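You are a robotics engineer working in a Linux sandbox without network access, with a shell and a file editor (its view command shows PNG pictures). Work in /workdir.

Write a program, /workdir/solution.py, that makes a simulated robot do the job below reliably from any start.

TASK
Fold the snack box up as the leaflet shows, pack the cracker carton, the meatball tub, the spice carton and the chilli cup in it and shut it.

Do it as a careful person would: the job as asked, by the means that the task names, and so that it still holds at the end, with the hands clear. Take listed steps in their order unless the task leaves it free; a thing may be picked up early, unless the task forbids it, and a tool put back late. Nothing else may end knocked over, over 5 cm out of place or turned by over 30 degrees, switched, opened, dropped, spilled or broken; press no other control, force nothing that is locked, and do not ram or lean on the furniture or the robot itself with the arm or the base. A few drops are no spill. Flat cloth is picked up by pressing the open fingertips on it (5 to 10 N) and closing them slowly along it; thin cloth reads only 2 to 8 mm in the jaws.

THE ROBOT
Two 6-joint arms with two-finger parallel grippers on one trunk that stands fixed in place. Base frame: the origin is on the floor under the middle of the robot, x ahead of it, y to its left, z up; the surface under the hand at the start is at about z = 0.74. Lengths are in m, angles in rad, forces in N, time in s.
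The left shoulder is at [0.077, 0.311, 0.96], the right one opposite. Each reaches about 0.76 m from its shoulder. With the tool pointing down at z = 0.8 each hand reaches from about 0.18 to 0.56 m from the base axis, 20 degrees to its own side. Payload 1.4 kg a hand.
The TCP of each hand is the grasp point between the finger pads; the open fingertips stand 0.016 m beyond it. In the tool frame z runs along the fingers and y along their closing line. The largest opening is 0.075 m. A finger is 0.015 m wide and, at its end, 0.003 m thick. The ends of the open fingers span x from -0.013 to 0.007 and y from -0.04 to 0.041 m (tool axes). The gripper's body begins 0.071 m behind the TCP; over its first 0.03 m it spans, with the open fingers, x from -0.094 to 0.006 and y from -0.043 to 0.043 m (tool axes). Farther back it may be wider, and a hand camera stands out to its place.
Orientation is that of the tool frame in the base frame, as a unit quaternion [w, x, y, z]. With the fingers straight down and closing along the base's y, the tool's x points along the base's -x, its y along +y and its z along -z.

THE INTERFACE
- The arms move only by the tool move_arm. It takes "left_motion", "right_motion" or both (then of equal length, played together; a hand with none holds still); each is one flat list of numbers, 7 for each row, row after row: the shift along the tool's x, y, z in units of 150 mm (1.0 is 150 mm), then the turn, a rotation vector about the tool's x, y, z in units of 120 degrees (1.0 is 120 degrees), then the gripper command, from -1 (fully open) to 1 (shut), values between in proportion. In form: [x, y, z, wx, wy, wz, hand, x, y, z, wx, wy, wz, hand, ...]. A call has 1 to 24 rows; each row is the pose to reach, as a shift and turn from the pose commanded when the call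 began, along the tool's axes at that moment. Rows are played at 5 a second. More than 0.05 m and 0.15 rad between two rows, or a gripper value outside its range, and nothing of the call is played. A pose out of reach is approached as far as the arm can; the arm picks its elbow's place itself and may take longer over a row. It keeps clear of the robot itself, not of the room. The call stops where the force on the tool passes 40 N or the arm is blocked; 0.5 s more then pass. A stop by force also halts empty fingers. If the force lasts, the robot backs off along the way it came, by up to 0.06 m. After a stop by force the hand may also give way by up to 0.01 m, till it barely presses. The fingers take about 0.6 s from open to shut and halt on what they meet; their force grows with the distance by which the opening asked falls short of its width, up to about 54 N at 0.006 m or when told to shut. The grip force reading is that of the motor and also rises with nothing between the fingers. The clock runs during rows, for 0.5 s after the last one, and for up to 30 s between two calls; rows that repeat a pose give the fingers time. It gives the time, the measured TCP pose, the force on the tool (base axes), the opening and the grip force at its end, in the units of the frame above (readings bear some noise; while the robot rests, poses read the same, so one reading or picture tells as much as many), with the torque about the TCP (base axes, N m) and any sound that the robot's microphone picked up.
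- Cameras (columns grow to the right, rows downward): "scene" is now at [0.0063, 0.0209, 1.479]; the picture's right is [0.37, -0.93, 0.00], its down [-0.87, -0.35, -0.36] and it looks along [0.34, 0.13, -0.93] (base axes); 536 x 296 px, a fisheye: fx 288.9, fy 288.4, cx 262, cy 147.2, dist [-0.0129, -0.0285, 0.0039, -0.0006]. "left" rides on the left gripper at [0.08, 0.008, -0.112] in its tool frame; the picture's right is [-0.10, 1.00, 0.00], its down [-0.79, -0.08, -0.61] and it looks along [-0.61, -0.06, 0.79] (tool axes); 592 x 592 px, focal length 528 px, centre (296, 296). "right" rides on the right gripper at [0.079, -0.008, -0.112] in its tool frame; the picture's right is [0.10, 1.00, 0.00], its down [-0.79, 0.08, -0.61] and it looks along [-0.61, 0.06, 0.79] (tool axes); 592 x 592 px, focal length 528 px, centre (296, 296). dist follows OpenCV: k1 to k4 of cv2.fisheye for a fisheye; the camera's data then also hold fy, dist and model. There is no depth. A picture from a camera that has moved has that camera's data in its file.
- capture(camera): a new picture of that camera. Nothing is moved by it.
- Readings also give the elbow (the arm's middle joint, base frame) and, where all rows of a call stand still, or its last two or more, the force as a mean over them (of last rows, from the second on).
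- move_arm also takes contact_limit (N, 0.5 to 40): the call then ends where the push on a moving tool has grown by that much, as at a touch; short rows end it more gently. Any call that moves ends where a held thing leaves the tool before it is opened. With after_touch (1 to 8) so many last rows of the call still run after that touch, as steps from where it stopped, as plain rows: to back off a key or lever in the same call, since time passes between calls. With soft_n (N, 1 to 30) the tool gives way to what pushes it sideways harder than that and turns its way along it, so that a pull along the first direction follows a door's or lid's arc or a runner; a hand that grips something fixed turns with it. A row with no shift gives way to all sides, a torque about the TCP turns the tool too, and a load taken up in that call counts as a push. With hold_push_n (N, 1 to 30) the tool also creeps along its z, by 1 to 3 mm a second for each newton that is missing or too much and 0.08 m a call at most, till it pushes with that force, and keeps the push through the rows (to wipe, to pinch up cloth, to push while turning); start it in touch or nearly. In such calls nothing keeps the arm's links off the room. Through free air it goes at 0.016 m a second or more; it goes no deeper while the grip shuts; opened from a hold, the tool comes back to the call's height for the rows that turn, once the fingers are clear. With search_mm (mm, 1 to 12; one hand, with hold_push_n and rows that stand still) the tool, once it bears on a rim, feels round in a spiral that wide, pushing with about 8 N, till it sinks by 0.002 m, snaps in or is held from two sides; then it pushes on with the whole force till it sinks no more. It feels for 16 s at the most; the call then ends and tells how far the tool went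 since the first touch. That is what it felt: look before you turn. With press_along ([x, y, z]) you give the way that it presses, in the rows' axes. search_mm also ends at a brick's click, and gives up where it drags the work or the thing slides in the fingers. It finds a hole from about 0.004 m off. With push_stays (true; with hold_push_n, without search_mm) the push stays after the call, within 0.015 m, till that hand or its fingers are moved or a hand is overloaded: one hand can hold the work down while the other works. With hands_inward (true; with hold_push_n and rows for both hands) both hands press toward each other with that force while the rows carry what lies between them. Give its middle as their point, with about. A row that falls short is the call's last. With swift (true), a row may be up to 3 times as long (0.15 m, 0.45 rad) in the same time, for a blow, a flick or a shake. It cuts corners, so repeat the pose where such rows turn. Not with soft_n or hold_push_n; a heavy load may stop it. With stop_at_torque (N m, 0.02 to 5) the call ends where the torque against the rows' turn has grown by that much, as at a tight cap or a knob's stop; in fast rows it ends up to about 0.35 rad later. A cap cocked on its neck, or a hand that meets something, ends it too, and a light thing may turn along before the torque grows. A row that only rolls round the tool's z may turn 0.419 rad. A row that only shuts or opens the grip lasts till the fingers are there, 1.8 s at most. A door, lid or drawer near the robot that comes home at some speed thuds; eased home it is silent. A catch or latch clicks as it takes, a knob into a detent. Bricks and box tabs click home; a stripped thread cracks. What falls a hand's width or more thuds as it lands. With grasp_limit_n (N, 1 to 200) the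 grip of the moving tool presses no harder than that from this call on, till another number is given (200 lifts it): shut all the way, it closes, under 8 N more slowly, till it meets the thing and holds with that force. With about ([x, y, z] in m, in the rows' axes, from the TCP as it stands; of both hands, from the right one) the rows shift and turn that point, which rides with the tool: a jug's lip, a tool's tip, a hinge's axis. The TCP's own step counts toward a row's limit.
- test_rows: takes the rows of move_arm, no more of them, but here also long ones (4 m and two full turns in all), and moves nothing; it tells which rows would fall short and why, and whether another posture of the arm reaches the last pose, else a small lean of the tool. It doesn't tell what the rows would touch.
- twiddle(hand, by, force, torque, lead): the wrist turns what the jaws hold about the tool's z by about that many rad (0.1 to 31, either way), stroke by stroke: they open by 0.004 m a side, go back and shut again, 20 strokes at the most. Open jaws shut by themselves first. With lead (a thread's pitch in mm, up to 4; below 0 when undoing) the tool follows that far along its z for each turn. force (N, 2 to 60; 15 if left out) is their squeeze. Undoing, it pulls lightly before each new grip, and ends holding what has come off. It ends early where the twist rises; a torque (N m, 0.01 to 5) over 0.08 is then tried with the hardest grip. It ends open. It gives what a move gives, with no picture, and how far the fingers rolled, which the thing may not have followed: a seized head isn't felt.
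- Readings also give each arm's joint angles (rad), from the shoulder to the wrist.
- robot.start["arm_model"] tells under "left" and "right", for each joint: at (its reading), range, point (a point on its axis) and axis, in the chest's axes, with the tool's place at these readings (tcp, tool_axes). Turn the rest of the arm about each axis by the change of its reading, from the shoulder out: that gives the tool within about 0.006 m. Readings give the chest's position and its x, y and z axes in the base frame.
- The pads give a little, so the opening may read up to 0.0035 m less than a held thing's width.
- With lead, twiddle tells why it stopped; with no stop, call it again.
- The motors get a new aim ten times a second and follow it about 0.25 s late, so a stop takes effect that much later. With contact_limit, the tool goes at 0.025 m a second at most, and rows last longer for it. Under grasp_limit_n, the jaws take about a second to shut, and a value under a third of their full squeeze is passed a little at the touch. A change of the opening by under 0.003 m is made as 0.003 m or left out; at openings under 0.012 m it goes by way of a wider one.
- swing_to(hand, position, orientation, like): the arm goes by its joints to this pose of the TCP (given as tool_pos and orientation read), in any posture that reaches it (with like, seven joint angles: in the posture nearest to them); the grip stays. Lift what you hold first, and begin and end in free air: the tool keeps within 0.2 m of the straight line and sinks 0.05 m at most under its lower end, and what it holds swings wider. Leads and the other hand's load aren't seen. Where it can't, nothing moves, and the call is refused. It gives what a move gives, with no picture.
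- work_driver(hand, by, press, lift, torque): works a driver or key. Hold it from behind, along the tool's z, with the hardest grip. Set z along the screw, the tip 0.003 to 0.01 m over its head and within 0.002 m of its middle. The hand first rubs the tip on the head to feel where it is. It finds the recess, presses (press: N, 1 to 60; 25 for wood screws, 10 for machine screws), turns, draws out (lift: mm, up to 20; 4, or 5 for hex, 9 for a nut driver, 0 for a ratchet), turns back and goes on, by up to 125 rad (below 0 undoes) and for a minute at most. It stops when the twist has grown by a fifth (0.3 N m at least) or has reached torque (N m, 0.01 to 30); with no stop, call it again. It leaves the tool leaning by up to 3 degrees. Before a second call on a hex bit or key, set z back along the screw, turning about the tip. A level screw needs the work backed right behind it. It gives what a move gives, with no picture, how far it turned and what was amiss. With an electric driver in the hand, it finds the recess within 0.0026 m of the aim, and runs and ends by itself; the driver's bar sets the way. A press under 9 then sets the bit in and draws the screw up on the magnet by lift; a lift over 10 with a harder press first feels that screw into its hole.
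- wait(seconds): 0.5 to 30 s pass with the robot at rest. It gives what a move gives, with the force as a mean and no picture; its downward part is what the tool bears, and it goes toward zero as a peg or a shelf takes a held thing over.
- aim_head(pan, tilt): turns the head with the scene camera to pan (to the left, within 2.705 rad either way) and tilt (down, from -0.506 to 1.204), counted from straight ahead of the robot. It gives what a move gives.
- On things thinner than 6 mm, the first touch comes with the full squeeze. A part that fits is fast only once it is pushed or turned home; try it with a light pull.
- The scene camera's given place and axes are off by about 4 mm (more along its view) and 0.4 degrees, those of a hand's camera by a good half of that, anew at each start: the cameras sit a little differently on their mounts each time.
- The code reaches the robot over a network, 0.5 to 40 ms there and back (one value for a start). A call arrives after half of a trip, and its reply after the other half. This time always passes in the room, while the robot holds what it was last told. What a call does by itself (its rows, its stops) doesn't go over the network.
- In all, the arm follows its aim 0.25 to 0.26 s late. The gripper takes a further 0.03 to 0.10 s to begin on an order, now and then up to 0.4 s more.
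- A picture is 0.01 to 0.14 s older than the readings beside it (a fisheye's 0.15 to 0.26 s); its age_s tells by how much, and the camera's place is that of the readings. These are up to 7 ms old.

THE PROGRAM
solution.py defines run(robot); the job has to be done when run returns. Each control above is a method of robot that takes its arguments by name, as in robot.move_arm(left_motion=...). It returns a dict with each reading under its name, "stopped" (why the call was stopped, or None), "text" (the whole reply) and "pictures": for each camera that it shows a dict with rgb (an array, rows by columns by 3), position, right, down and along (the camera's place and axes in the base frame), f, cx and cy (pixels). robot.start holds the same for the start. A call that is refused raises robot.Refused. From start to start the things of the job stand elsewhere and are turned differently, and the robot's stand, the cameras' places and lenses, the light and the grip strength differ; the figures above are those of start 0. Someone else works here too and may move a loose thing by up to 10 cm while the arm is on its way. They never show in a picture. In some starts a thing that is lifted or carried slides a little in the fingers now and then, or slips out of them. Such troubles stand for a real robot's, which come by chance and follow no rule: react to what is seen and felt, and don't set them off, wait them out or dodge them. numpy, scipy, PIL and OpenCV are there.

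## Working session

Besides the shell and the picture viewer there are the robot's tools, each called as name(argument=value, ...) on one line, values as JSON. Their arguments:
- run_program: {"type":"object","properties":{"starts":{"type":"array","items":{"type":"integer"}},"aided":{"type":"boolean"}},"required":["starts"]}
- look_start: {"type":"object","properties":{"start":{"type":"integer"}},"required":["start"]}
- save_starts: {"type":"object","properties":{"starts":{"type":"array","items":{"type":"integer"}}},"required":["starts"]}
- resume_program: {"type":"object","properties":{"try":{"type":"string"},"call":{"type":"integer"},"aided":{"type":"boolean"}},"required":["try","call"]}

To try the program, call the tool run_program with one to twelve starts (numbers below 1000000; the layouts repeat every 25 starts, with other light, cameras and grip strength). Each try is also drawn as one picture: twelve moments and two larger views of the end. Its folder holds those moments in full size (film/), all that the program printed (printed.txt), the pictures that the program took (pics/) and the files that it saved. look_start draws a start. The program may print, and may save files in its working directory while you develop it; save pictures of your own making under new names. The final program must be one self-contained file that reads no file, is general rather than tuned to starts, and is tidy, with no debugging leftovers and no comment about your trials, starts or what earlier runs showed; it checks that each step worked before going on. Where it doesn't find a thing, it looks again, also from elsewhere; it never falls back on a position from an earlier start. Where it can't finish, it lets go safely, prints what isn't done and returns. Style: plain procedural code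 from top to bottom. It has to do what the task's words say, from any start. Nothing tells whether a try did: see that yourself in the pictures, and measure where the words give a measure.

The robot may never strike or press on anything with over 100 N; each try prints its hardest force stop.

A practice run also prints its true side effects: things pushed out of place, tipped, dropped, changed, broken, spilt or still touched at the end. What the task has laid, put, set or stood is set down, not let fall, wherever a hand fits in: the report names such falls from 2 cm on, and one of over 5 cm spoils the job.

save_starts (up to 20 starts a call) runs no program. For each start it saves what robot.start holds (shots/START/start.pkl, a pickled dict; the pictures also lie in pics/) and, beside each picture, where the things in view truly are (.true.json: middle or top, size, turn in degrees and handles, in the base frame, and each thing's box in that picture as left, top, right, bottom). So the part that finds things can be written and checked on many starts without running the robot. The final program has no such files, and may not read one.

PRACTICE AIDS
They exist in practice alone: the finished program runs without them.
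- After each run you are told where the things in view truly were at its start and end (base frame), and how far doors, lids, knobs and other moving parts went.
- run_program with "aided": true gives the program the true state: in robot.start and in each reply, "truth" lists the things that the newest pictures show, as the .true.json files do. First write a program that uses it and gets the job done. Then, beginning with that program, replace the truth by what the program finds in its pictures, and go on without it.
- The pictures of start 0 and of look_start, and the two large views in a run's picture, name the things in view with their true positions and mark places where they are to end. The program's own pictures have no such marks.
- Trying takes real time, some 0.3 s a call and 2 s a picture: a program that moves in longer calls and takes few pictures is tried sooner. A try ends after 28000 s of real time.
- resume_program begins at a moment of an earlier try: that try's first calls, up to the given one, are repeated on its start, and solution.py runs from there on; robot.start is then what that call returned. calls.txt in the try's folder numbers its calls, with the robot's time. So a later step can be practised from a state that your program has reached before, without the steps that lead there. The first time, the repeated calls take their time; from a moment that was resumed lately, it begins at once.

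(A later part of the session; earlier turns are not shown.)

```bash
cd /workdir && cat src/a_arm.py src/b_box.py src/c_route.py
```

```text
"""Fold the snack box as its leaflet shows, pack the four goods in it and shut it.

Lengths are in mm, angles in degrees (joint angles in rad), forces in N.
The box frame has its origin under the middle of the box's base, y toward the front wall and z up.
"""
import re

import cv2
import numpy as np
from scipy.spatial import KDTree
from scipy.spatial.transform import Rotation

HANDS = ("left", "right")
OTHER = {"left": "right", "right": "left"}
S = {}  # the robot, its last readings and all that has been measured so far


class Trouble(Exception):
    """A step that could not be done."""


# ------------------------------------------------------------------ frames

X, Y, Z = np.eye(3)


def vec(*values):
    return np.array(values, float)


def unit(v):
    return v / np.maximum(np.linalg.norm(v, axis=-1, keepdims=True), 1e-9)


def spin(rotvec):
    return cv2.Rodrigues(np.array(rotvec, float))[0]


def unspin(matrix):
    return Rotation.from_matrix(matrix).as_rotvec()


def rot(axis, degrees):
    return spin(np.radians(degrees) * np.asarray(axis, float))


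def heading(degrees):
    return vec(np.cos(np.radians(degrees)), np.sin(np.radians(degrees)), 0)


def bearing(v):
    return np.degrees(np.arctan2(v[1], v[0]))


def wrap(degrees, period=360):
    return (degrees + period / 2) % period - period / 2


# ------------------------------------------------------------------ arm model

SIDE = {"left": 1, "right": -1}
JOINT_LOW = vec(-2.583, -1.535, 0.035, -1.535, 0.035, -2.059)
JOINT_HIGH = vec(3.019, 2.059, 3.054, 1.535, 3.106, 2.059)
JOINT_POINTS = vec([60, 0, -40.9], [80, 0, 0], [80, 0, 264], [325, 0, 324], [399, 0, 324], [434.4, 0, 324])
LINK_MASS = vec(0, 1.47, 0.98, 0.47, 0.40, 0.6)
LINK_MIDDLE = vec([60, 0, 0], [80, 0, 130], [200, 0, 320], [380, 0, 375], [400, 0, 324], [480, 0, 315])
STIFFNESS = vec(80, 80, 80, 10, 10, 10)  # N m per rad
USUAL_LAG = np.radians([0.2, 0.65, 0.45, 0.45, 0.45, 0.4])  # by which friction holds a joint back
MOST_SHIFT, MOST_TURN = 108, 0.35  # with its command farther off than this, the arm counts as blocked
DOWN = np.diag([-1.0, 1, -1])
FINGER_END = 16  # beyond the TCP
OPEN = 75


def shoulder(hand):
    return vec(60, 300 * SIDE[hand], 960)


def links(hand, q):
    """Joint points, joint axes, link frames, TCP and tool axes at these joint angles."""
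    s = SIDE[hand]
    turn, shift = np.eye(3), vec(0, 300 * s, 960)
    points, axes, frames = [], [], []
    for point, axis, angle in zip(JOINT_POINTS, (-s * Z, Y, Y, Y, s * Z, -s * X), q - vec(0, 0, 1, 0, 1, 0) * np.pi / 2):
        points.append(turn @ point + shift)
        axes.append(turn @ axis)
        turn = turn @ spin(axis * angle)
        shift = points[-1] - turn @ point
        frames.append((turn, shift))
    return np.array(points), np.array(axes), frames, turn @ vec(565.4, 0, 280) + shift, turn @ rot(Y, 90)


def joints_at(hand, tcp, axes):
    """Joint angles for a tool pose; the elbow comes out straight where the pose is too far away."""
    s = SIDE[hand]
    wrist = tcp - axes @ vec(44, 0, 166.4) - shoulder(hand)
    yaw = np.arctan2(wrist[1], wrist[0])
    local = spin(-yaw * Z) @ axes
    sway = np.arcsin(np.clip(local[1, 2], -1, 1))
    pitch = (np.arctan2(-local[2, 2], local[0, 2]) + np.pi / 2) % (2 * np.pi) - np.pi / 2
    out, up = np.hypot(*wrist[:2]) - 20 - 74 * np.cos(pitch), wrist[2] + 74 * np.sin(pitch)
    far, upper, fore = np.hypot(out, up), 264, np.hypot(245, 60)
    elbow = np.pi - np.arccos(np.clip((upper**2 + fore**2 - far**2) / (2 * upper * fore), -1, 1)) + np.arctan2(60, 245)
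    lift = np.arctan2(out, up) - np.arccos(np.clip((upper**2 + far**2 - fore**2) / (2 * upper * far), -1, 1))
    rest = (spin(pitch * Y) @ spin(sway * Z)).T @ local
    roll = np.arctan2(rest[2, 1], rest[1, 1])
    return vec(-s * yaw, lift, elbow, pitch - lift - elbow + np.pi / 2, np.pi / 2 + s * sway, -s * roll)


def weight_torques(hand, q):
    points, axes, frames, _, _ = links(hand, q)
    middles = np.array([turn @ middle + shift for (turn, shift), middle in zip(frames, LINK_MIDDLE)])
    return vec(*[axes[j] @ np.cross(LINK_MASS[j:] @ (middles[j:] - points[j]), -0.00981 * Z) for j in range(6)])


def true_pose(hand, q, errors=None):
    """Where the tool truly is. errors: joint offsets, joint flex, the base's shift and turn."""
    e = S["errors"][hand] if errors is None else errors
    tcp, axes = links(hand, q + e[0:6] + e[6:12] * weight_torques(hand, q))[3:]
    tilt = spin(e[15:18])
    return shoulder(hand) + tilt @ (tcp - shoulder(hand)) + e[12:15], tilt @ axes


def true_joints(hand, tcp, axes):
    """The joint readings at which the tool truly has this pose."""
    e = S["errors"][hand]
    back = spin(-e[15:18])
    q = joints_at(hand, shoulder(hand) + back @ (tcp - e[12:15] - shoulder(hand)), back @ axes) - e[0:6]
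    return q - e[6:12] * weight_torques(hand, q)


# ------------------------------------------------------------------ moving
#
# An aim tells where a fingertip is to be: the middle between the fingertips (finger 0), or the
# inner edge of the one on the tool's +y or -y side (finger 1 or -1), and with what force it pushes.
# The jaws are told to shut by squeeze beyond the width that they are expected to have.


def aim(tip, axes, width=0, finger=0, force=(0, 0, 0), squeeze=0):
    return {"tip": vec(*tip), "axes": axes, "width": width, "finger": finger, "force": vec(*force), "squeeze": squeeze}


def tip_offset(width, finger):
    return vec(0, finger * width / 2, FINGER_END)


def tcp_of(goal):
    return goal["tip"] - goal["axes"] @ tip_offset(goal["width"], goal["finger"])


def joints_for(hand, goal):
    return true_joints(hand, tcp_of(goal), goal["axes"])


def spare(hand, goal):
    """How far (rad) the arm stays from its limits at this aim."""
    q = joints_for(hand, goal)
    return min((q - JOINT_LOW).min(), (JOINT_HIGH - q).min(), (q[2] - 0.4) / 2)


def read_pose(hand):
    w, *xyz = S["reply"][hand + "_orientation"]
    return 1000 * vec(*S["reply"][hand + "_tool_pos"]), Rotation.from_quat([*xyz, w]).as_matrix()


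def read_joints(hand):
    return joints_at(hand, *read_pose(hand))


def read_width(hand):
    return 1000 * S["reply"][hand + "_gripper_width"]


def read_tip(hand, finger=0):
    tcp, axes = true_pose(hand, read_joints(hand))
    return tcp + axes @ tip_offset(read_width(hand), finger)


def leverage(hand, q, width, finger):
    """Joint torques per newton at the fingertip."""
    points, axes, _, tcp, tool = links(hand, q)
    return np.cross(axes, tcp + tool @ tip_offset(width, finger) - points) / 1000


def read_push(hand, finger=0):
    """The force that the fingertip exerts, from how far the soft joints trail their command."""
    q, trust = read_joints(hand), vec(1, 0.7, 1, 8, 8, 8)
    torques = STIFFNESS * (joints_at(hand, *S["sent"][hand]) - S["sense"][hand] * S["lag"][hand] - q)
    return np.linalg.lstsq(leverage(hand, q, read_width(hand), finger) * trust[:, None], torques * trust, rcond=None)[0]


def call(name, **arguments):
    reply = getattr(S["robot"], name)(**arguments)
    if "left_tool_pos" in reply:
        S["reply"] = reply
    return reply


def adopt(hand, width):
    """Make the pose at which the arm stands its command."""
    S["sent"][hand], S["sense"][hand] = read_pose(hand), np.zeros(6)
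    tcp, axes = true_pose(hand, read_joints(hand))
    S["aim"][hand] = aim(tcp + FINGER_END * axes[:, 2], axes, width)
    try:
        call("swing_to", hand=hand, position=S["reply"][hand + "_tool_pos"], orientation=S["reply"][hand + "_orientation"])
    except S["robot"].Refused:
        pass


def steps(start, goals, step, turn):
    """The aims from start through the goals, at most step and turn apart."""
    way = []
    for goal in goals:
        first = tcp_of(start) + start["axes"] @ tip_offset(start["width"], goal["finger"])
        about = unspin(start["axes"].T @ goal["axes"])
        far = max(np.linalg.norm(goal["tip"] - first), np.linalg.norm(tcp_of(goal) - tcp_of(start)))
        pushed = np.linalg.norm(goal["force"] - start["force"])
        count = int(np.ceil(max(far / step, np.degrees(np.linalg.norm(about)) / turn, pushed / 5, 0.01) - 1e-3))
        for t in np.arange(1, count + 1) / count:
            way.append(aim(first + t * (goal["tip"] - first), start["axes"] @ spin(t * about),
                           start["width"] + t * (goal["width"] - start["width"]), goal["finger"],
                           start["force"] + t * (goal["force"] - start["force"]), goal["squeeze"]))
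        start = goal
    return way


def commands(hand, way):
    """Tool poses to command along the way, led on by what friction and the wanted force take from the joints."""
    poses, before = [], read_joints(hand)
    for goal in way:
        q = joints_for(hand, goal)
        S["sense"][hand] = np.clip(S["sense"][hand] + (q - before) / vec(1, 1, 1, 2, 2, 2) / 0.0006, -1, 1)
        load = leverage(hand, q, goal["width"], goal["finger"]) @ goal["force"] / STIFFNESS
        tcp, axes = links(hand, q + load)[3:]
        first, frame = links(hand, q)[3:]
        load /= max(1, np.linalg.norm(tcp - first) / MOST_SHIFT, np.linalg.norm(unspin(frame.T @ axes)) / MOST_TURN)
        poses.append(links(hand, q + S["sense"][hand] * S["lag"][hand] + load)[3:])
        before = q
    return poses


def play(ways, persist=3, **options):
    """Take one or both hands along ways of equal length; up to persist times they go on after a slip in the jaws."""
    poses = {hand: [S["sent"][hand]] + commands(hand, way) for hand, way in ways.items()}
    rows, places = [], []
    for i in range(len(next(iter(ways.values())))):
        legs = {hand: (p[i + 1][0] - p[i][0], unspin(p[i][1].T @ p[i + 1][1])) for hand, p in poses.items()}
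        count = 1 + int(max(max(np.linalg.norm(shift) / 48, np.linalg.norm(about) / 0.145) for shift, about in legs.values()))
        for t in np.arange(1, count + 1) / count:
            places.append(i)
            rows.append({hand: (poses[hand][i][0] + t * shift, poses[hand][i][1] @ spin(t * about), ways[hand][i])
                         for hand, (shift, about) in legs.items()})
    for first in range(0, len(rows), 24):
        motions = {hand + "_motion": [] for hand in ways}
        for row in rows[first:first + 24]:
            for hand, (tcp, axes, goal) in row.items():
                origin, frame = S["sent"][hand]
                grip = np.clip(1 - 2 * (goal["width"] - goal["squeeze"]) / OPEN, -1, 1)
                motions[hand + "_motion"] += vec(*((tcp - origin) @ frame / 150), *np.degrees(unspin(frame.T @ axes)) / 120, grip).tolist()
        reply = call("move_arm", **motions, **options)
        stopped = reply["stopped"] or ("out of reach" if "out of reach" in reply["text"] else None)
        if stopped:
            where = re.search(r"stopped in row (\d+)", reply["text"])
            last = first + (int(where[1]) if where else len(rows[first:first + 24])) - 1
            recover({hand: goal for hand, (_, _, goal) in rows[min(last, len(rows) - 1)].items()})
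            if persist and "left the tool" in reply["text"]:
                return play({hand: way[places[min(last, len(rows) - 1)]:] for hand, way in ways.items()}, persist - 1, **options)
            raise Trouble("the " + " or ".join(ways) + " arm stopped: " + stopped)
        for hand, (tcp, axes, goal) in row.items():
            S["sent"][hand], S["aim"][hand] = (tcp, axes), goal


def recover(reached):
    """A stop takes the load off both hands; the one that had no part in it bears on again."""
    bearing_on = {hand: [goal] for hand, goal in S["aim"].items() if hand not in reached and goal["force"].any()}
    for hand in HANDS:
        goal = reached.get(hand, S["aim"][hand])
        adopt(hand, goal["width"] - goal["squeeze"])
    if bearing_on:
        play(bearing_on)


def move(hand, goals, step=25, turn=5.5, rest=0, **options):
    way = steps(S["aim"][hand], goals, step, turn)
    play({hand: way + way[-1:] * rest}, **options)


def set_jaws(hand, width):
    move(hand, [dict(S["aim"][hand], width=width, squeeze=0)], rest=2)


def backed(goal, by, **changes):
    """The aim drawn back along the fingers."""
    return dict(goal, tip=goal["tip"] - by * goal["axes"][:, 2], **changes)


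def across(v, goal):
    """What is left of v beside the direction in which the aim pushes."""
    return v - unit(goal["force"]) * (v @ unit(goal["force"]))


def work(ways, firm=6, close=2):
    """Take the soft arms along their ways against what they meet, step by step.

    Each hand pushes as its aim says and, across that, with up to firm more to keep to its way.
    """
    for left in range(len(next(iter(ways.values()))), 0, -1):
        goals = {hand: way[-left] for hand, way in ways.items()}
        for _ in range(4):
            extra = {hand: across(read_push(hand, goal["finger"]), goal) for hand, goal in goals.items()}
            play({hand: [dict(goal, force=goal["force"] + unit(extra[hand]) * min(firm, np.linalg.norm(extra[hand])))]
                  for hand, goal in goals.items()})
            miss = max(np.linalg.norm(across(read_tip(hand, goal["finger"]) - goal["tip"], goal)) for hand, goal in goals.items())
            if miss < (close if left == 1 else 6):
                break
        S["aim"].update(goals)
        if miss > 14:
            raise Trouble("something is in the " + " or ".join(ways) + " hand's way")


def braced(hand, way):
    """Ways for both hands; the other one stays where it holds the box and takes up half of this one's level push."""
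    holding = S["aim"][OTHER[hand]]
    return {hand: way, OTHER[hand]: [dict(holding, force=holding["force"][2] * Z - goal["force"] * [0.5, 0.5, 0]) for goal in way]}


def shove(hand, goals, most, close=4):
    """Push along each aim's force, harder and harder till the fingertip gets there."""
    need = np.linalg.norm(goals[0]["force"])
    for goal in goals:
        along = unit(goal["force"])
        for _ in range(4):
            play(braced(hand, [dict(goal, force=need * along)]))
            miss = (goal["tip"] - read_tip(hand, goal["finger"])) @ along
            need = np.clip(need + 0.2 * miss, 0.01, most)
            if miss < close:
                break
        if miss > 14:
            raise Trouble("what the " + hand + " hand pushes does not give way")


def lean(toward, by, roll=0):
    """Tool axes with the gripper's body leant toward a bearing; at roll 0 the +y finger is on that side."""
    return rot(Z, toward) @ rot(Y, by) @ rot(Z, roll - 90) @ DOWN


def begin(robot):
    S.update(robot=robot, reply=robot.start, sent={}, aim={}, mount={}, lens={}, things={}, calibrated=False, clicks=0)
    S["errors"] = {camera: np.zeros(24) for camera in (*HANDS, "scene")}
    for hand in HANDS:
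        (place, axes), (tcp, tool) = picture_pose(robot.start["pictures"][hand]), read_pose(hand)
        S["mount"][hand] = (place - tcp) @ tool, tool.T @ axes
        S["lens"][hand] = {key: robot.start["pictures"][hand][key] for key in ("f", "cx", "cy")}
    S["lag"] = {hand: USUAL_LAG.copy() for hand in HANDS}
    S["sense"] = {hand: np.zeros(6) for hand in HANDS}
    for hand in HANDS:
        adopt(hand, OPEN)


# ------------------------------------------------------------------ the box

BASE_X, BASE_Y = 91.5, 81.5
EAR_Y, WALL_Y, TOP_Y = 78.2, 130.6, 137.5
WING_X, FLAP_Y = 87.0, 284.0
TABLE = 740


def mirrored(half):
    return half + [(-x, y) for x, y in half[::-1]]


def panel_table():
    """name: parent, a point of its crease, the way it extends when flat, its outline in the flat blank."""
    table = {
        "base": (None, (0, 0), (0, 1), mirrored([(BASE_X, BASE_Y), (BASE_X, -BASE_Y)])),
        "front wall": ("base", (0, BASE_Y), (0, 1), mirrored([(92.9, WALL_Y), (92.9, BASE_Y)])),
        "wall top": ("front wall", (0, WALL_Y), (0, 1), mirrored([(88.5, TOP_Y), (88.9, WALL_Y)])),
        "inner wall": ("wall top", (0, TOP_Y), (0, 1), mirrored(
            [(34, 183.5), (35, 186.5), (67.5, 186.5), (68.5, 183.5), (85.7, 183.5), (88.5, TOP_Y)])),
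        "back wall": ("base", (0, -BASE_Y), (0, -1), mirrored([(BASE_X, -BASE_Y), (BASE_X, -WALL_Y)])),
        "lid": ("back wall", (0, -WALL_Y), (0, -1), mirrored([(WING_X, -WALL_Y), (WING_X, -FLAP_Y)])),
        "flap": ("lid", (0, -FLAP_Y), (0, -1), mirrored([(82.1, -FLAP_Y), (70.4, -324.7)])),
    }
    for end, s in ENDS.items():
        for name, parent, crease, out, outline in (
                (" side", "base", (BASE_X, 0), (1, 0),
                 [(BASE_X, EAR_Y), (140.4, EAR_Y), (140.4, -EAR_Y), (BASE_X, -EAR_Y)]),
                (" front ear", end + " side", (0, EAR_Y), (0, 1),
                 [(94.7, EAR_Y), (94.7, 137.3), (128.4, 137.3), (138.5, 117.1), (138.4, EAR_Y)]),
                (" back ear", end + " side", (0, -EAR_Y), (0, -1),
                 [(138.4, -EAR_Y), (138.5, -115), (128.4, -135.1), (94.6, -135.1), (94.6, -EAR_Y)]),
                (" wing", "lid", (WING_X, 0), (1, 0),
                 [(WING_X, -137.1), (99.3, -141), (110.3, -152), (119.3, -165.6), (127.8, -182.5), (127.8, -261.5),
                  (WING_X, -277.5)])):
            table[end + name] = (parent, (s * crease[0], crease[1]), (s * out[0], out[1]),
                                 [(s * x, y) for x, y in outline[::s]])
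    return table


ENDS = {"far": 1, "near": -1}
PANELS = panel_table()
CREASES = list(PANELS)[1:]


def panel_frames(angles):
    """For each panel, the turn and shift that take the flat blank's points to their place in the box frame."""
    frames = {"base": (np.eye(3), np.zeros(3))}
    for name in CREASES:
        parent, crease, out, _ = PANELS[name]
        turn, shift = frames[parent]
        fold, pivot = rot(np.cross([*out, 0], Z), angles[name]), vec(*crease, 1)
        frames[name] = turn @ fold, shift + turn @ (pivot - fold @ pivot)
    return frames


def on_panel(name, point, changes=None):
    """Box-frame place of a point of the flat blank, as the box stands or with some angles changed."""
    turn, shift = panel_frames({**S["angles"], **(changes or {})})[name]
    return turn @ np.array(point, float) + shift


def from_box(points):
    x, y, yaw = S["box"]
    return vec(x, y, TABLE) + np.array(points, float) @ rot(Z, yaw).T


def to_box(points):
    x, y, yaw = S["box"]
    return (points - vec(x, y, TABLE)) @ rot(Z, yaw)


def at(tip, axes, width=0, finger=0, force=(0, 0, 0), squeeze=0):
    """An aim given in the box frame."""
    turn = rot(Z, S["box"][2])
    return aim(from_box(tip), turn @ axes, width, finger, turn @ vec(*force), squeeze)


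def moved(goal, by, **changes):
    """The aim shifted in the box frame."""
    return dict(goal, tip=goal["tip"] + rot(Z, S["box"][2]) @ vec(*by), **changes)


def tilted(x, y):
    """Tool axes leant toward +x and +y by these angles, the jaws closing along y."""
    along = -unit(vec(np.tan(np.radians(x)), np.tan(np.radians(y)), 1))
    return facing(along, np.cross(along, unit(np.cross(Y, along))))


def facing(along, closing):
    """Tool axes from the direction of the fingers and that of the +y finger."""
    return np.c_[np.cross(closing, along), closing, along]


def pinching(grip, changes=None, width=2, force=(0, 0, 0)):
    """The aim that has the jaws round a panel; at the card's own width they pinch it.

    grip: the panel and, on the flat blank, the fingertips' place, their bearing and whether the +y finger is on top.
    """
    name, point, pointing, upper = grip
    turn, shift = panel_frames({**S["angles"], **(changes or {})})[name]
    return at(turn @ vec(*point, 1) + shift, turn @ facing(heading(pointing), upper * Z), width, 0, force, 4 * (width == 2))


# ------------------------------------------------------------------ routes through free air

FINGER_BALLS = vec([0, 11, 6], [0, -5, 7], [-13, -5, 7], [-3, -28, 9], [-30, -28, 9],
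                   [-5, -55, 12], [-30, -55, 12], [-58, -55, 12])  # tool x, z and radius
HAND_BALLS = vec(*[[x, y, -88, 22] for x in (-12, -44, -76) for y in (-48, 0, 48)],
                 [-44, 0, -125, 38], [-44, 0, -165, 42], [40, 0, -115, 14], [82, 0, -115, 24])
BALL_GROUPS = [np.arange(*span) for span in ((0, 8), (8, 16), (16, 27), (27, 29), (29, 32), (31, 36), (35, 37))]
ROOM = 18  # that a route keeps from everything


def arm_balls(hand, q, width, true=False):
    """Middles and radii of balls that fill the fingers, the hand, its camera and the arm."""
    points, _, frames, tcp, axes = links(hand, q)
    if true:
        tcp, axes = true_pose(hand, q)
    x, z, radius = FINGER_BALLS.T
    local = np.vstack([np.c_[x, s * (width / 2 + radius - 4), z, radius] for s in (1, -1)] + [HAND_BALLS])
    arm = [points[4] + 58 * frames[3][0][:, 2], points[4], *np.linspace(points[3], points[2], 5), points[1]]
    return np.vstack([tcp + local[:, :3] @ axes.T, arm]), np.r_[local[:, 3], [45] * len(arm)]


def card_points(spacing=10):
    """Points all over the box as it stands, in the base frame."""
    grid = np.mgrid[-140:141:spacing, -325:187:spacing].reshape(2, -1).T
    points = []
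    for name, (turn, shift) in panel_frames(S["angles"]).items():
        outline = np.float32(PANELS[name][3])
        rim = np.linspace(outline, np.roll(outline, 1, 0), 16).reshape(-1, 2)
        flat = np.vstack([rim, grid[((grid > outline.min(0)) & (grid < outline.max(0) - 4)).all(1)]])
        points.append(np.c_[flat, np.ones(len(flat))] @ turn.T + shift)
    return from_box(np.vstack(points))


def room_around(hand, width):
    """A function that tells how far the arm, at some joint angles, stays from everything known."""
    other = OTHER[hand]
    others, sizes = arm_balls(other, joints_for(other, S["aim"][other]), read_width(other))
    things = KDTree(np.vstack([*S["things"].values(), card_points()]))

    def room(q):
        middles, radii = arm_balls(hand, q, width)
        upper_arm, middles, radii = np.linspace(*middles[-2:], 8), middles[:-1], radii[:-1]
        x, y, z = middles.T
        plate = np.linalg.norm(np.maximum(0, [x - 161, abs(y) - 467, 798 - z, z - 859]), axis=0)
        post = np.hypot(np.maximum(0, np.hypot(x - 67, abs(y) - 300) - 53), np.maximum(0, z - 978))
        arms = (np.linalg.norm(middles[:, None] - others, axis=2) - sizes).min(1) - 10
        own = np.linalg.norm(middles[:29, None] - upper_arm, axis=2).min(1) - 45 - radii[:29]
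        return min(own.min(), (np.min([things.query(middles)[0], z - TABLE, plate, post, arms], axis=0) - radii).min())

    return room


def joint_steps(first, last, size):
    count = 1 + int(np.linalg.norm((last - first) * vec(1.4, 1.4, 1.2, 1, 1, 1)) / size)
    return np.linspace(first, last, count + 1)[1:]


def route(hand, first, last, width):
    """Joint angles by way of which the arm gets from first to last without touching anything, or None."""
    room = room_around(hand, width)
    ends = [(q, room(q) - 2) for q in (first, last)]

    def free(a, b):
        return all(room(q) > min([ROOM] + [near + 25 * np.linalg.norm(q - end) for end, near in ends])
                   for q in joint_steps(a, b, 0.04)[::-1])

    def raised(q, by):
        tcp, axes = links(hand, q)[3:]
        return np.clip(joints_at(hand, tcp + by * unit(Z - axes[:, 2]), axes), JOINT_LOW + 0.1, JOINT_HIGH - 0.1)

    if free(first, last):
        return [last]
    chance, trees = np.random.default_rng(0), ([[first]], [[last]])
    for attempt in range(600):
        tree, facing_tree = trees[attempt % 2], trees[1 - attempt % 2]
        chain = tree[0] if attempt < 6 else tree[chance.integers(len(tree))]
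        q = raised(chain[-1], 50 * (1 + attempt // 2) if attempt < 6 else 30) + (attempt >= 6) * chance.normal(0, 0.22, 6)
        if (q > JOINT_LOW + 0.08).all() and (q < JOINT_HIGH - 0.08).all() and q[2] > 0.5 and free(chain[-1], q):
            tree.append(chain + [q])
            nearest = min(facing_tree, key=lambda c: np.linalg.norm(c[-1] - q))
            if free(q, nearest[-1]):
                return (chain + [q] + nearest[::-1])[::1 - 2 * (attempt % 2)][1:]
    return None


def swing(hand, goal, rest=0):
    """Go round everything to an aim in free air; the grip stays."""
    now, q = S["aim"][hand], joints_for(hand, S["aim"][hand])
    stations = route(hand, q, joints_for(hand, goal), read_width(hand))
    if stations is None:
        raise Trouble("no free way for the " + hand + " hand")
    way = []
    for first, last in zip([q] + stations, stations):
        for q in joint_steps(first, last, 0.14):
            tcp, axes = true_pose(hand, q)
            way.append(aim(tcp + FINGER_END * axes[:, 2], axes, now["width"], squeeze=now["squeeze"]))
        way.append(way[-1])
    play({hand: way[:-1] + way[-1:] * rest})
```

```bash
cd /workdir && cat src/d_see.py src/e_look.py src/f_survey.py
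```

```text
# ------------------------------------------------------------------ cameras


def picture_pose(picture):
    axes = Rotation.from_matrix(np.c_[picture["right"], picture["down"], picture["along"]]).as_matrix()
    return 1000 * vec(*picture["position"]), axes


def view_of(camera, picture):
    """A picture with its colours balanced, and with where the arms were when it was taken."""
    rgb = cv2.GaussianBlur(picture["rgb"].astype(np.float32), (0, 0), 0.6 if camera == "scene" else 0.8)
    coarse = cv2.blur(rgb, (7, 7))[::7, ::7].reshape(-1, 3) + 1
    cast = np.log(coarse[coarse[:, 1] > 40] / coarse[coarse[:, 1] > 40, 1:2])
    warmth = cast[:, 0] - cast[:, 2]
    rgb /= np.exp(np.median(cast[warmth < np.percentile(warmth, 5) + 0.15], axis=0)).astype(np.float32)
    place, axes = picture_pose(picture)
    view = {"camera": camera, "lens": picture, "rgb": rgb, "warm": rgb[..., 0] - rgb[..., 2], "pose": (place, axes),
            "nudge": np.zeros(6)}
    if camera in HANDS:
        offset, turn = S["mount"][camera]
        view["q"] = joints_at(camera, place - axes @ turn.T @ offset, axes @ turn.T)
    view["clear"] = clear_of_arms(view, rgb.shape[:2])
    return view


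def snap(camera):
    return view_of(camera, call("capture", camera=camera)["pictures"][camera])


def camera_pose(view):
    if view["camera"] in HANDS:
        tcp, tool = true_pose(view["camera"], view["q"])
        offset, turn = S["mount"][view["camera"]]
        place, axes = tcp + tool @ offset, tool @ turn
    else:
        place, axes = view["pose"]
    slip = S["errors"][view["camera"]][18:24] + view["nudge"]
    return place + axes @ slip[:3], axes @ spin(slip[3:])


def project(view, points):
    """Pixel places of points of the base frame."""
    (place, axes), lens = camera_pose(view), view["lens"]
    ray = (points - place) @ axes
    flat = ray[..., :2] / np.maximum(ray[..., 2:], 1)
    if "dist" in lens:
        angle = np.arctan(np.linalg.norm(flat, axis=-1, keepdims=True))
        flat = unit(flat) * angle * np.polyval([*lens["dist"][::-1], 1], angle**2)
    return flat * [lens["f"], lens.get("fy", lens["f"])] + [lens["cx"] - 0.5, lens["cy"] - 0.5]


def sample(image, pixels):
    pixels = np.float32(pixels)
    return cv2.remap(image, pixels[..., 0], pixels[..., 1], cv2.INTER_LINEAR)


def clear_of_arms(view, size):
    """The picture's pixels that show no arm."""
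    (place, axes), f = camera_pose(view), view["lens"]["f"]
    clear = np.ones(size, np.uint8)
    for hand in HANDS:
        own = hand == view["camera"]
        middles, radii = arm_balls(hand, view["q"] if own else read_joints(hand), OPEN if own else read_width(hand), true=True)
        clear[int(0.78 * size[0]):] *= not own
        for part in BALL_GROUPS:
            seen = part[((middles[part] - place) @ axes[:, 2] > radii[part] + 10)]
            rims = middles[seen, None] + radii[seen, None, None] * (CIRCLE @ axes.T)
            if len(seen):
                cv2.fillConvexPoly(clear, cv2.convexHull(np.int32(project(view, rims).reshape(-1, 2).clip(-5000, 5000))), 0)
    return cv2.erode(clear, np.ones((int(f / 50),) * 2), borderValue=0)


def top_view(view, image, height=0):
    """The image as it lies on a level plane at this height over the table; rows go with x and columns with y."""
    return sample(image, project(view, TOP_GRID + (TABLE + height) * Z))


def in_top_view(points):
    return (points[..., :2] - TOP_GRID[0, 0, :2]) / TOP_STEP


CIRCLE = vec(*[heading(degrees) for degrees in range(0, 360, 30)])
TOP_STEP = 3
TOP_GRID = np.moveaxis(np.mgrid[0:960:TOP_STEP, -840:660:TOP_STEP, 0:1], 0, -1)[:, :, 0].astype(float)


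# ------------------------------------------------------------------ seeing the box

SLOTS = [[(s * 32, 72), (s * 68.6, 72), (s * 68.6, 76.5), (s * 32, 76.5)][::s] for s in (1, -1)]
MAP_ORIGIN = vec(-150, -335)
LEEWAY = (0.6, 0.0015)


def blank_map():
    """The flat blank in half millimetres: each panel's number, or -1."""
    chart = np.full((1060, 600), -1, np.int8)
    for number, outline in [*enumerate(panel[3] for panel in PANELS.values()), *[(-1, slot) for slot in SLOTS]]:
        cv2.fillPoly(chart, [np.int32(32 * (vec(*outline) - MAP_ORIGIN))], number, shift=4)
    return chart


def panel_at(points):
    column, row = np.moveaxis(np.int32(np.clip(2 * (points[..., :2] - MAP_ORIGIN) + 0.5, 0, [599, 1059])), -1, 0)
    return BLANK[row, column]


def rim_points():
    """Points along the panels' outlines: their panel, place, outward direction and whether the edge is a cut one."""
    rows = []
    for number, outline in [*enumerate(panel[3] for panel in PANELS.values()), *[(0, slot) for slot in SLOTS]]:
        for a, b in zip(vec(*outline), np.roll(outline, -1, 0)):
            length, (x, y) = np.linalg.norm(b - a), unit(b - a)
            for t in np.linspace(2, length - 2, int(length / 4)) * (length >= 8):
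                rows.append([number, *(a + t * vec(x, y)), 0, -y, x, 0])
    numbers, places, outward = np.int32(rows)[:, 0], vec(*rows)[:, 1:4], vec(*rows)[:, 4:]
    return numbers, places, outward, panel_at(places + 1.5 * outward) < 0


BLANK = blank_map()
RIM_PANEL, RIM, RIM_OUT, RIM_CUT = rim_points()


def placed_panels():
    """Turns and shifts that take the flat blank's points into the base frame, by panel number."""
    turns, shifts = zip(*panel_frames(S["angles"]).values())
    return rot(Z, S["box"][2]) @ np.array(turns), from_box(shifts)


def placed(panels, numbers, points):
    return np.einsum("nij,nj->ni", panels[0][numbers], points) + panels[1][numbers]


def first_hit(panels, eye, points):
    """The panel that the line of sight through each point meets first (or -1), and how far beyond the point."""
    turns, shifts = panels
    start = np.einsum("pi,pij->pj", eye - shifts, turns)[:, None]
    rays = unit(points - eye) @ turns
    far = (1 + np.sign(start[..., 2] - 1) - start[..., 2]) / (rays[..., 2] + 1e-9)
    far[(far < 0) | (panel_at(start + far[..., None] * rays) != np.arange(len(turns))[:, None])] = np.inf
    return np.where(np.isinf(far.min(0)), -1, far.argmin(0)), far.min(0) - np.linalg.norm(points - eye, axis=1)


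def card_edges(view):
    """The rim points at which this view should show card beside a dark cut or beside no card."""
    panels, eye = placed_panels(), camera_pose(view)[0]
    turns = panels[0][RIM_PANEL]
    local = np.einsum("ni,nij->nj", eye - panels[1][RIM_PANEL], turns) - RIM
    flat = RIM + 2 * Z * (local[:, 2:] > 1)
    points, out = placed(panels, RIM_PANEL, flat), np.einsum("nij,nj->ni", turns, RIM_OUT)
    pixels = project(view, points)
    along = unit(project(view, points + np.cross(out, turns[:, :, 2])) - pixels)
    normals = along[:, ::-1] * [1, -1]
    scale = ((project(view, points + out) - pixels) * normals).sum(1)
    thick = abs(((project(view, points + 2 * turns[:, :, 2]) - pixels) * normals).sum(1))
    inward = out * (2.5 / np.maximum(abs(scale), 0.01))[:, None]
    inner, (outer, beyond) = first_hit(panels, eye, points - inward)[0], first_hit(panels, eye, points + inward)
    dark = RIM_CUT & ((local * RIM_OUT).sum(1) > 0) & (thick > 1.5) & (first_hit(panels, eye, points)[1] > -2)
    keep = (inner == RIM_PANEL) & ((outer < 0) | dark) & (sample(view["clear"], pixels[None])[0] > 0)
    return np.flatnonzero(keep), flat[keep], pixels[keep], (normals * np.sign(scale)[:, None])[keep], dark[keep]


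def find_steps(image, pixels, normals, fluted, reach):
    """Where, within reach along each normal, the image falls most steeply, and whether it falls enough.

    Beside a fluted cut, the darkest spots along the edge count.
    """
    if not len(pixels):
        return pixels, np.zeros(0, bool)
    offsets = np.arange(-reach - 2, reach + 2.1, 0.5)
    spots = pixels[:, None] + offsets[:, None] * normals[:, None]
    strips = np.array([sample(image, spots + aside * normals[:, None, ::-1] * [1, -1]) for aside in np.arange(-6, 7, 2)])
    profile = np.where(fluted[:, None], np.sort(strips, axis=0)[:2].mean(0), strips[2:5].mean(0))
    fall = profile[:, 1:-5] - profile[:, 5:-1]
    peaks = (fall[:, 1:-1] >= fall[:, :-2]) & (fall[:, 1:-1] > fall[:, 2:])
    worth = peaks * np.minimum(fall[:, 1:-1], 0.7 * fall.max(1, keepdims=True)) / (1 + (offsets[4:-4] / reach)**2)
    rows, best = np.arange(len(pixels)), worth.argmax(1)
    before, peak, after = (fall[rows, best + i] for i in range(3))
    offset = offsets[4:-4][best] + 0.25 * np.clip((before - after) / np.minimum(before - 2 * peak + after, -1e-3), -2, 2)
    return pixels + offset[:, None] * normals, peaks[rows, best] & (peak > np.maximum(5, 0.22 * profile[rows, best + 1]))


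def misfit_of(view, rims, flat, spots, normals):
    return lambda: ((project(view, placed(placed_panels(), RIM_PANEL[rims], flat)) - spots) * normals).sum(1)


def match_card(view, reach):
    """Pair the box's expected edges with those in the picture; returns what tells how far they lie apart."""
    rims, flat, pixels, normals, fluted = card_edges(view)
    spots, found = find_steps(view["warm"], pixels, normals, fluted, max(1.5, reach * (0.4 if view["camera"] == "scene" else 1)))
    view["support"] = rims, found
    return misfit_of(view, rims[found], flat[found], spots[found], normals[found])


def own_knobs(view, leeway):
    """A view's camera may be off by itself, by about the leeway in mm and rad."""
    return [(view["nudge"], i, 0, leeway[i // 3]) for i in range(6)]


def slopes_of(misfit, knobs):
    """The misfit, and how it changes when each knob (holder, key, expected value, spread) is turned by its spread."""
    now, slopes = misfit(), []
    for holder, key, _, spread in knobs:
        holder[key] += spread / 1000
        slopes.append(1000 * (misfit() - now))
        holder[key] -= spread / 1000
    return now, np.array(slopes)


def adjust(views, knobs, reaches, match=match_card, leeway=LEEWAY):
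    """Turn the knobs till the model's edges lie on those of the views."""
    shared = len(knobs)
    knobs = knobs + [knob for view in views for knob in own_knobs(view, leeway)]
    for reach in reaches:
        misfits = [match(view, reach) for view in views]
        for _ in range(2):
            weight, pull = np.eye(len(knobs)), vec(*[(usual - holder[key]) / spread for holder, key, usual, spread in knobs])
            for number, misfit in enumerate(misfits):
                own = np.r_[:shared, shared + 6 * number + np.arange(6)]
                now, slopes = slopes_of(misfit, [knobs[i] for i in own])
                trusted = slopes / (1 + (4 * now / reach)**2) / (reach / 2)**2
                weight[np.ix_(own, own)] += trusted @ slopes.T
                pull[own] -= trusted @ now
            for (holder, key, _, spread), change in zip(knobs, np.linalg.solve(weight, pull)):
                holder[key] += spread * change


def card_mask(view):
    red, green, blue = np.moveaxis(view["rgb"] + 3, -1, 0)
    return (red > 1.25 * blue) & (red < 2.6 * blue) & (green > 0.66 * red) & (green > 1.08 * blue) & (red > 35)


def search_box(view, yaws, within=1000):
    """The place and yaw at which the box, folded as it is, covers the card in this view best, and how well."""
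    evidence = top_view(view, view["clear"] * np.where(card_mask(view), 1, -1).astype(np.float32))
    evidence, eye, was = np.pad(evidence, 125), camera_pose(view)[0], S["box"]
    allowed, results = np.linalg.norm(TOP_GRID[..., :2] - was[:2], axis=-1) < within, []
    for yaw in yaws:
        S["box"] = vec(*was[:2], yaw)
        panels, shape = placed_panels(), np.zeros((251, 251), np.float32)
        for number, (_, _, _, outline) in enumerate(PANELS.values()):
            corners = placed(panels, [number] * len(outline), np.c_[outline, np.ones(len(outline))])
            shadow = eye + (corners - eye) * (TABLE - eye[2]) / (corners[:, 2:] - eye[2])
            cv2.fillPoly(shape, [np.int32(16 * ((shadow[:, 1::-1] - was[1::-1]) / TOP_STEP + 125))], 1, shift=4)
        cover = np.where(allowed, cv2.matchTemplate(evidence, shape, cv2.TM_CCORR), -np.inf)
        results.append((cover.max(), cover.max() / shape.sum(), *TOP_GRID[np.unravel_index(cover.argmax(), cover.shape)][:2], yaw))
    S["box"] = was
    return vec(*max(results)[2:]), max(results)[1]


# ------------------------------------------------------------------ looking

USUAL_ERRORS = vec(0, 0.005, 0, 0.035, 0, 0, 0, 0.0005, 0.002, 0.009, 0.009, 0, *[0] * 12)
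ERROR_SPREAD = vec(*[0.02] * 3, *[0.04] * 3, 1e-6, 0.002, 0.003, 0.012, 0.015, 0.01, *[10] * 3, *[0.012] * 3, *[2.5] * 3, *[0.004] * 3)
PARKED = {"left": aim([250, 500, 980], lean(225, 15, -90), OPEN), "right": aim([200, -600, 980], lean(115, 15, -90), OPEN)}


def park():
    for hand in HANDS:
        if np.linalg.norm(S["aim"][hand]["tip"] - PARKED[hand]["tip"]) > 5:
            swing(hand, PARKED[hand])


def outlooks(hand, targets, count, far):
    """Aims in free air from which the hand's camera sees one of the targets steeply from above."""
    chance, room, goals = np.random.default_rng(S.setdefault("looks", 0)), room_around(hand, OPEN), []
    offset, turn = S["mount"][hand]
    S["looks"] += 1
    for _ in range(4000):
        axes = lean(*chance.uniform([0, 0, 0], [360, 50, 360]))
        sight = axes @ turn @ unit(vec(0, -0.2, 1))
        goal = aim(chance.choice(targets) - chance.uniform(*far) * sight + axes @ (FINGER_END * Z - offset), axes, OPEN)
        if sight[2] < -0.64 and spare(hand, goal) > 0.2 and room(joints_for(hand, goal)) > 35:
            goals.append(goal)
            if len(goals) == count:
                break
    return goals


def telling_views(hand, goals, knobs, count, haste):
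    """Those of the aims whose pictures together tell most about the knobs, in a short round."""
    news, q, known, chosen = [], joints_for(hand, S["aim"][hand]), np.eye(len(knobs)), []
    for goal in goals:
        view = {"camera": hand, "lens": S["lens"][hand], "q": joints_for(hand, goal), "nudge": np.zeros(6)}
        view["clear"] = clear_of_arms(view, (int(2 * view["lens"]["cy"]), int(2 * view["lens"]["cx"])))
        slopes = slopes_of(misfit_of(view, *card_edges(view)[:4]), knobs + own_knobs(view, LEEWAY))[1] / 3
        shared, own = slopes[:-6], slopes[-6:]
        news.append((shared @ shared.T - shared @ own.T @ np.linalg.solve(own @ own.T + np.eye(6), own @ shared.T), view["q"], goal))
    for _ in range(min(count, len(news))):
        gains = [np.linalg.slogdet(known + told)[1] - haste * np.linalg.norm(place - q) for told, place, _ in news]
        chosen.append(news.pop(np.argmax(gains)))
        known = known + chosen[-1][0]
    while chosen:
        _, q, goal = chosen.pop(np.argmin([np.linalg.norm(place - q) for _, place, _ in chosen]))
        yield goal


def snap_from(hand, goal):
    """A view from this aim, or None where the arm doesn't get there."""
    if read_width(hand) < OPEN - 3:
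        set_jaws(hand, OPEN)
    try:
        swing(hand, goal, rest=3)
    except Trouble:
        return None
    return snap(hand)


def support(views, panels=tuple(PANELS), afresh=True):
    """How many points of the panels' cut edges the views show where they are expected, and how many they should show."""
    for view in views * afresh:
        match_card(view, 3)
    rims, found = (np.concatenate(part) for part in zip(*[view["support"] for view in views]))
    among = RIM_CUT[rims] & np.isin(RIM_PANEL[rims], [list(PANELS).index(name) for name in panels])
    return int(found[among].sum()), int(among.sum())


def register(view):
    """Find by how much the camera of this view is off, the box's place being known. Tells whether that worked."""
    seeming, (place, axes) = search_box(view, S["box"][2] + np.arange(-8, 9, 2), 60)[0], camera_pose(view)
    turn = rot(Z, S["box"][2] - seeming[2])
    moved = turn @ (place - [*seeming[:2], 0]) + [*S["box"][:2], 0]
    view["nudge"][:] = *((moved - place) @ axes), *unspin(axes.T @ turn @ axes)
    adjust([view], [], (20, 14, 8, 5, 3), leeway=(15, 0.05))
    found, expected = support([view])
    return found > max(40, 0.7 * expected)


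def calibrate(hand):
    """Learn where the hand truly is, and how its joints drag, from views of the flat blank."""
    errors, views, drags = S["errors"][hand], [], []
    errors[:] = USUAL_ERRORS
    knobs = [(errors, i, USUAL_ERRORS[i], ERROR_SPREAD[i]) for i in range(24)]
    for _ in range(3):
        for goal in telling_views(hand, outlooks(hand, card_points(), 70, (200, 330)), knobs, 11 - len(views), 0):
            view = snap_from(hand, goal)
            if view and register(view):
                views.append(view)
                drags.append((joints_at(hand, *S["sent"][hand]) - view["q"]) * S["sense"][hand])
                adjust(views, knobs, (4,))
        if len(views) >= 9:
            adjust(views, knobs, (3, 2))
            S["lag"][hand] = np.clip(np.median(drags, axis=0), 0, 3 * USUAL_LAG)
            return views
    raise Trouble("the " + hand + " hand's camera does not show the blank well enough")


def agreement(views):
    found, expected = support(views)
    return found - 0.5 * expected


def place_knobs():
    return [(S["box"], i, S["box"][i], spread) for i, spread in enumerate((15, 15, 8))]


def doubt(name, doubtful):
    return 40 if name in doubtful else 1 if abs(S["angles"][name]) < 3 else 4


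def angle_knobs(doubtful):
    return [(S["angles"], name, S["angles"][name], doubt(name, doubtful)) for name in CREASES]


def find_box(folds):
    """Park the arms and find the box in the scene picture; it is folded in one of these ways."""
    park()
    view, was, results = snap("scene"), S["box"], []
    for angles in folds:
        S["box"], S["angles"] = was, dict(angles)
        S["box"] = search_box(view, was[2] + np.arange(-45, 46, 3), 250)[0]
        adjust([view], place_knobs(), (8, 4))
        results.append((agreement([view]), S["box"], S["angles"]))
    _, S["box"], S["angles"] = max(results, key=lambda result: result[0])
    return view


def scan(views, name, spread):
    """Give the panel that angle at which the box's edges agree best with the views."""
    usual, results = S["angles"][name], []
    for angle in usual + np.arange(-4 * spread, 4 * spread + 1, 2 if "lid" in name or "back wall" in name else 4):
        if -12 < angle < 165:
            S["angles"][name] = angle
            results.append((agreement(views) - 2 * ((angle - usual) / spread)**2, angle))
    S["angles"][name] = max(results, default=(0, usual))[1]


def fit_box(views, doubtful):
    """Fit the box's place and angles to the views. Tells whether they bear the result out."""
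    adjust(views, place_knobs(), (16, 10, 6))
    for name in CREASES:
        found, expected = support(views, [name])
        if name in doubtful or found < 0.7 * (expected - 4):
            scan(views, name, 40 if name in doubtful else 6)
    adjust(views, place_knobs() + angle_knobs(doubtful), (6, 4, 3))
    seen = [support(views)] + [support(views, [name], False) for name in doubtful]
    return all(found > max(8, 0.6 * expected) for found, expected in seen)


def measure(views, doubtful, hands):
    """Add views from these hands, one after the other, till they tell how the box stands."""
    targets = [from_box(on_panel(name, [*np.mean(PANELS[name][3], axis=0), 1])) for name in ["base", *doubtful]]
    for hand in hands:
        goals = outlooks(hand, targets, 24, (230, 380))
        more = [snap_from(hand, goal) for goal in telling_views(hand, goals, place_knobs() + angle_knobs(doubtful), 2, 0.7)]
        views += [view for view in more if view]
        if any(more) and fit_box(views, doubtful):
            return
        swing(hand, PARKED[hand])
    raise Trouble("the pictures do not show how the box stands")


def look(doubtful=(), before=None):
    """Measure where the box stands and how it is folded; before holds the angles that it had before the last step."""
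    view = find_box([S["angles"]] + [before] * bool(doubtful))
    if S["calibrated"]:
        measure([view], doubtful, ("right", "left", "right", "left"))


# ------------------------------------------------------------------ the surroundings

LEAFLET = vec(193, 420, 265)  # how far it leans back, its width and its height
BOARD_TOP = 9


def brightness(view):
    return np.log(view["rgb"].mean(2) + 10)


def find_table_edge(view):
    """The x from which on the table lies: the farthest line across the top view at which the brightness steps."""
    image = top_view(view, np.where(view["clear"] & ~card_mask(view), brightness(view), np.nan).astype(np.float32))
    steps_seen = [0]
    for slope in np.linspace(-0.06, 0.06, 13):
        sheared = cv2.warpAffine(image, np.float32([[1, 0, 0], [slope, 1, -200 * slope]]), image.shape[::-1])[:130, 100:380]
        step = sheared[2:] - sheared[:-2]
        strong = np.maximum((step > 0.08).sum(1), (step < -0.08).sum(1)) > np.maximum(40, 0.7 * np.isfinite(step).sum(1))
        steps_seen += list(TOP_STEP * np.flatnonzero(strong))
    return max(steps_seen)


def leaflet_points(x, y, yaw, across, up):
    return vec(x, y, TABLE) + np.stack([up, across, up], -1) * LEAFLET @ rot(Z, yaw).T


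def find_leaflet(view):
    """Points all over the leaflet: the leaning sheet whose rim is brighter than what lies beside it."""
    image, best = np.where(view["clear"], brightness(view), np.nan).astype(np.float32), (-np.inf,)
    run, ends = np.linspace(0.02, 0.98, 16), np.ones(16)
    across, up = np.r_[run - 0.5, -ends / 2, ends / 2], np.r_[0 * ends, run * 0.8, run * 0.8]
    inward = np.r_[0 * ends, ends, -ends] * 0.015, np.r_[ends, 0 * ends, 0 * ends] * 0.02
    places = np.mgrid[480:840:5, -540:160:6, 0:1].reshape(3, -1, 1).transpose(1, 2, 0)
    for yaw in range(-36, 37, 2):
        inner, outer = (sample(image, project(view, places + leaflet_points(0, 0, yaw, across + s * inward[0], up + s * inward[1])))
                        for s in (1, -1))
        scores = np.nan_to_num(np.clip(inner - outer, -0.15, 0.15) - 0.04).sum(1)
        best = max(best, (scores.max(), *places[scores.argmax(), 0, :2], yaw))
    return leaflet_points(*best[1:], *np.mgrid[-0.5:0.51:0.025, 0:1.01:0.025].reshape(2, -1))


def board_mask(view):
    red, green, blue = np.moveaxis(view["rgb"] + 3, -1, 0)
    return (green > 2.2 * blue) & (red > green) & (red < 1.7 * green)


def find_board(view):
    """The outline of the yellow board that the goods stand on."""
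    yellow = top_view(view, np.uint8(board_mask(view)), BOARD_TOP)
    _, labels, sizes, _ = cv2.connectedComponentsWithStats(cv2.morphologyEx(yellow, cv2.MORPH_OPEN, np.ones((2, 2))))
    if len(sizes) < 2:
        raise Trouble("the goods' board is not in view")
    return cv2.boxPoints(cv2.minAreaRect(np.float32(TOP_GRID[labels == 1 + sizes[1:, 4].argmax(), :2])))


def board_points(height):
    a, b, c, d = np.c_[S["board"], [TABLE + height] * 4]
    return np.linspace(np.linspace(a, b, 25), np.linspace(d, c, 25), 25).reshape(-1, 3)


def survey():
    """With the arms out of the way, find the blank, the leaflet, the board and the table's edge."""
    S["box"], S["angles"] = vec(400, -200, 0), dict.fromkeys(CREASES, 0.0)
    park()
    for pan, tilt in ((0, 1.12), (-0.25, 1.18), (0.25, 1.05)):
        call("aim_head", pan=pan, tilt=tilt)
        view = snap("scene")
        S["box"], cover = search_box(view, range(-180, 180, 3))
        if cover > 0.7:
            adjust([view], place_knobs(), (8, 4))
            S["edge"], S["board"] = find_table_edge(view), find_board(view)
            S["things"] = {"leaflet": find_leaflet(view), "board": board_points(35)}
            return
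    raise Trouble("the flat box is not in view")
```

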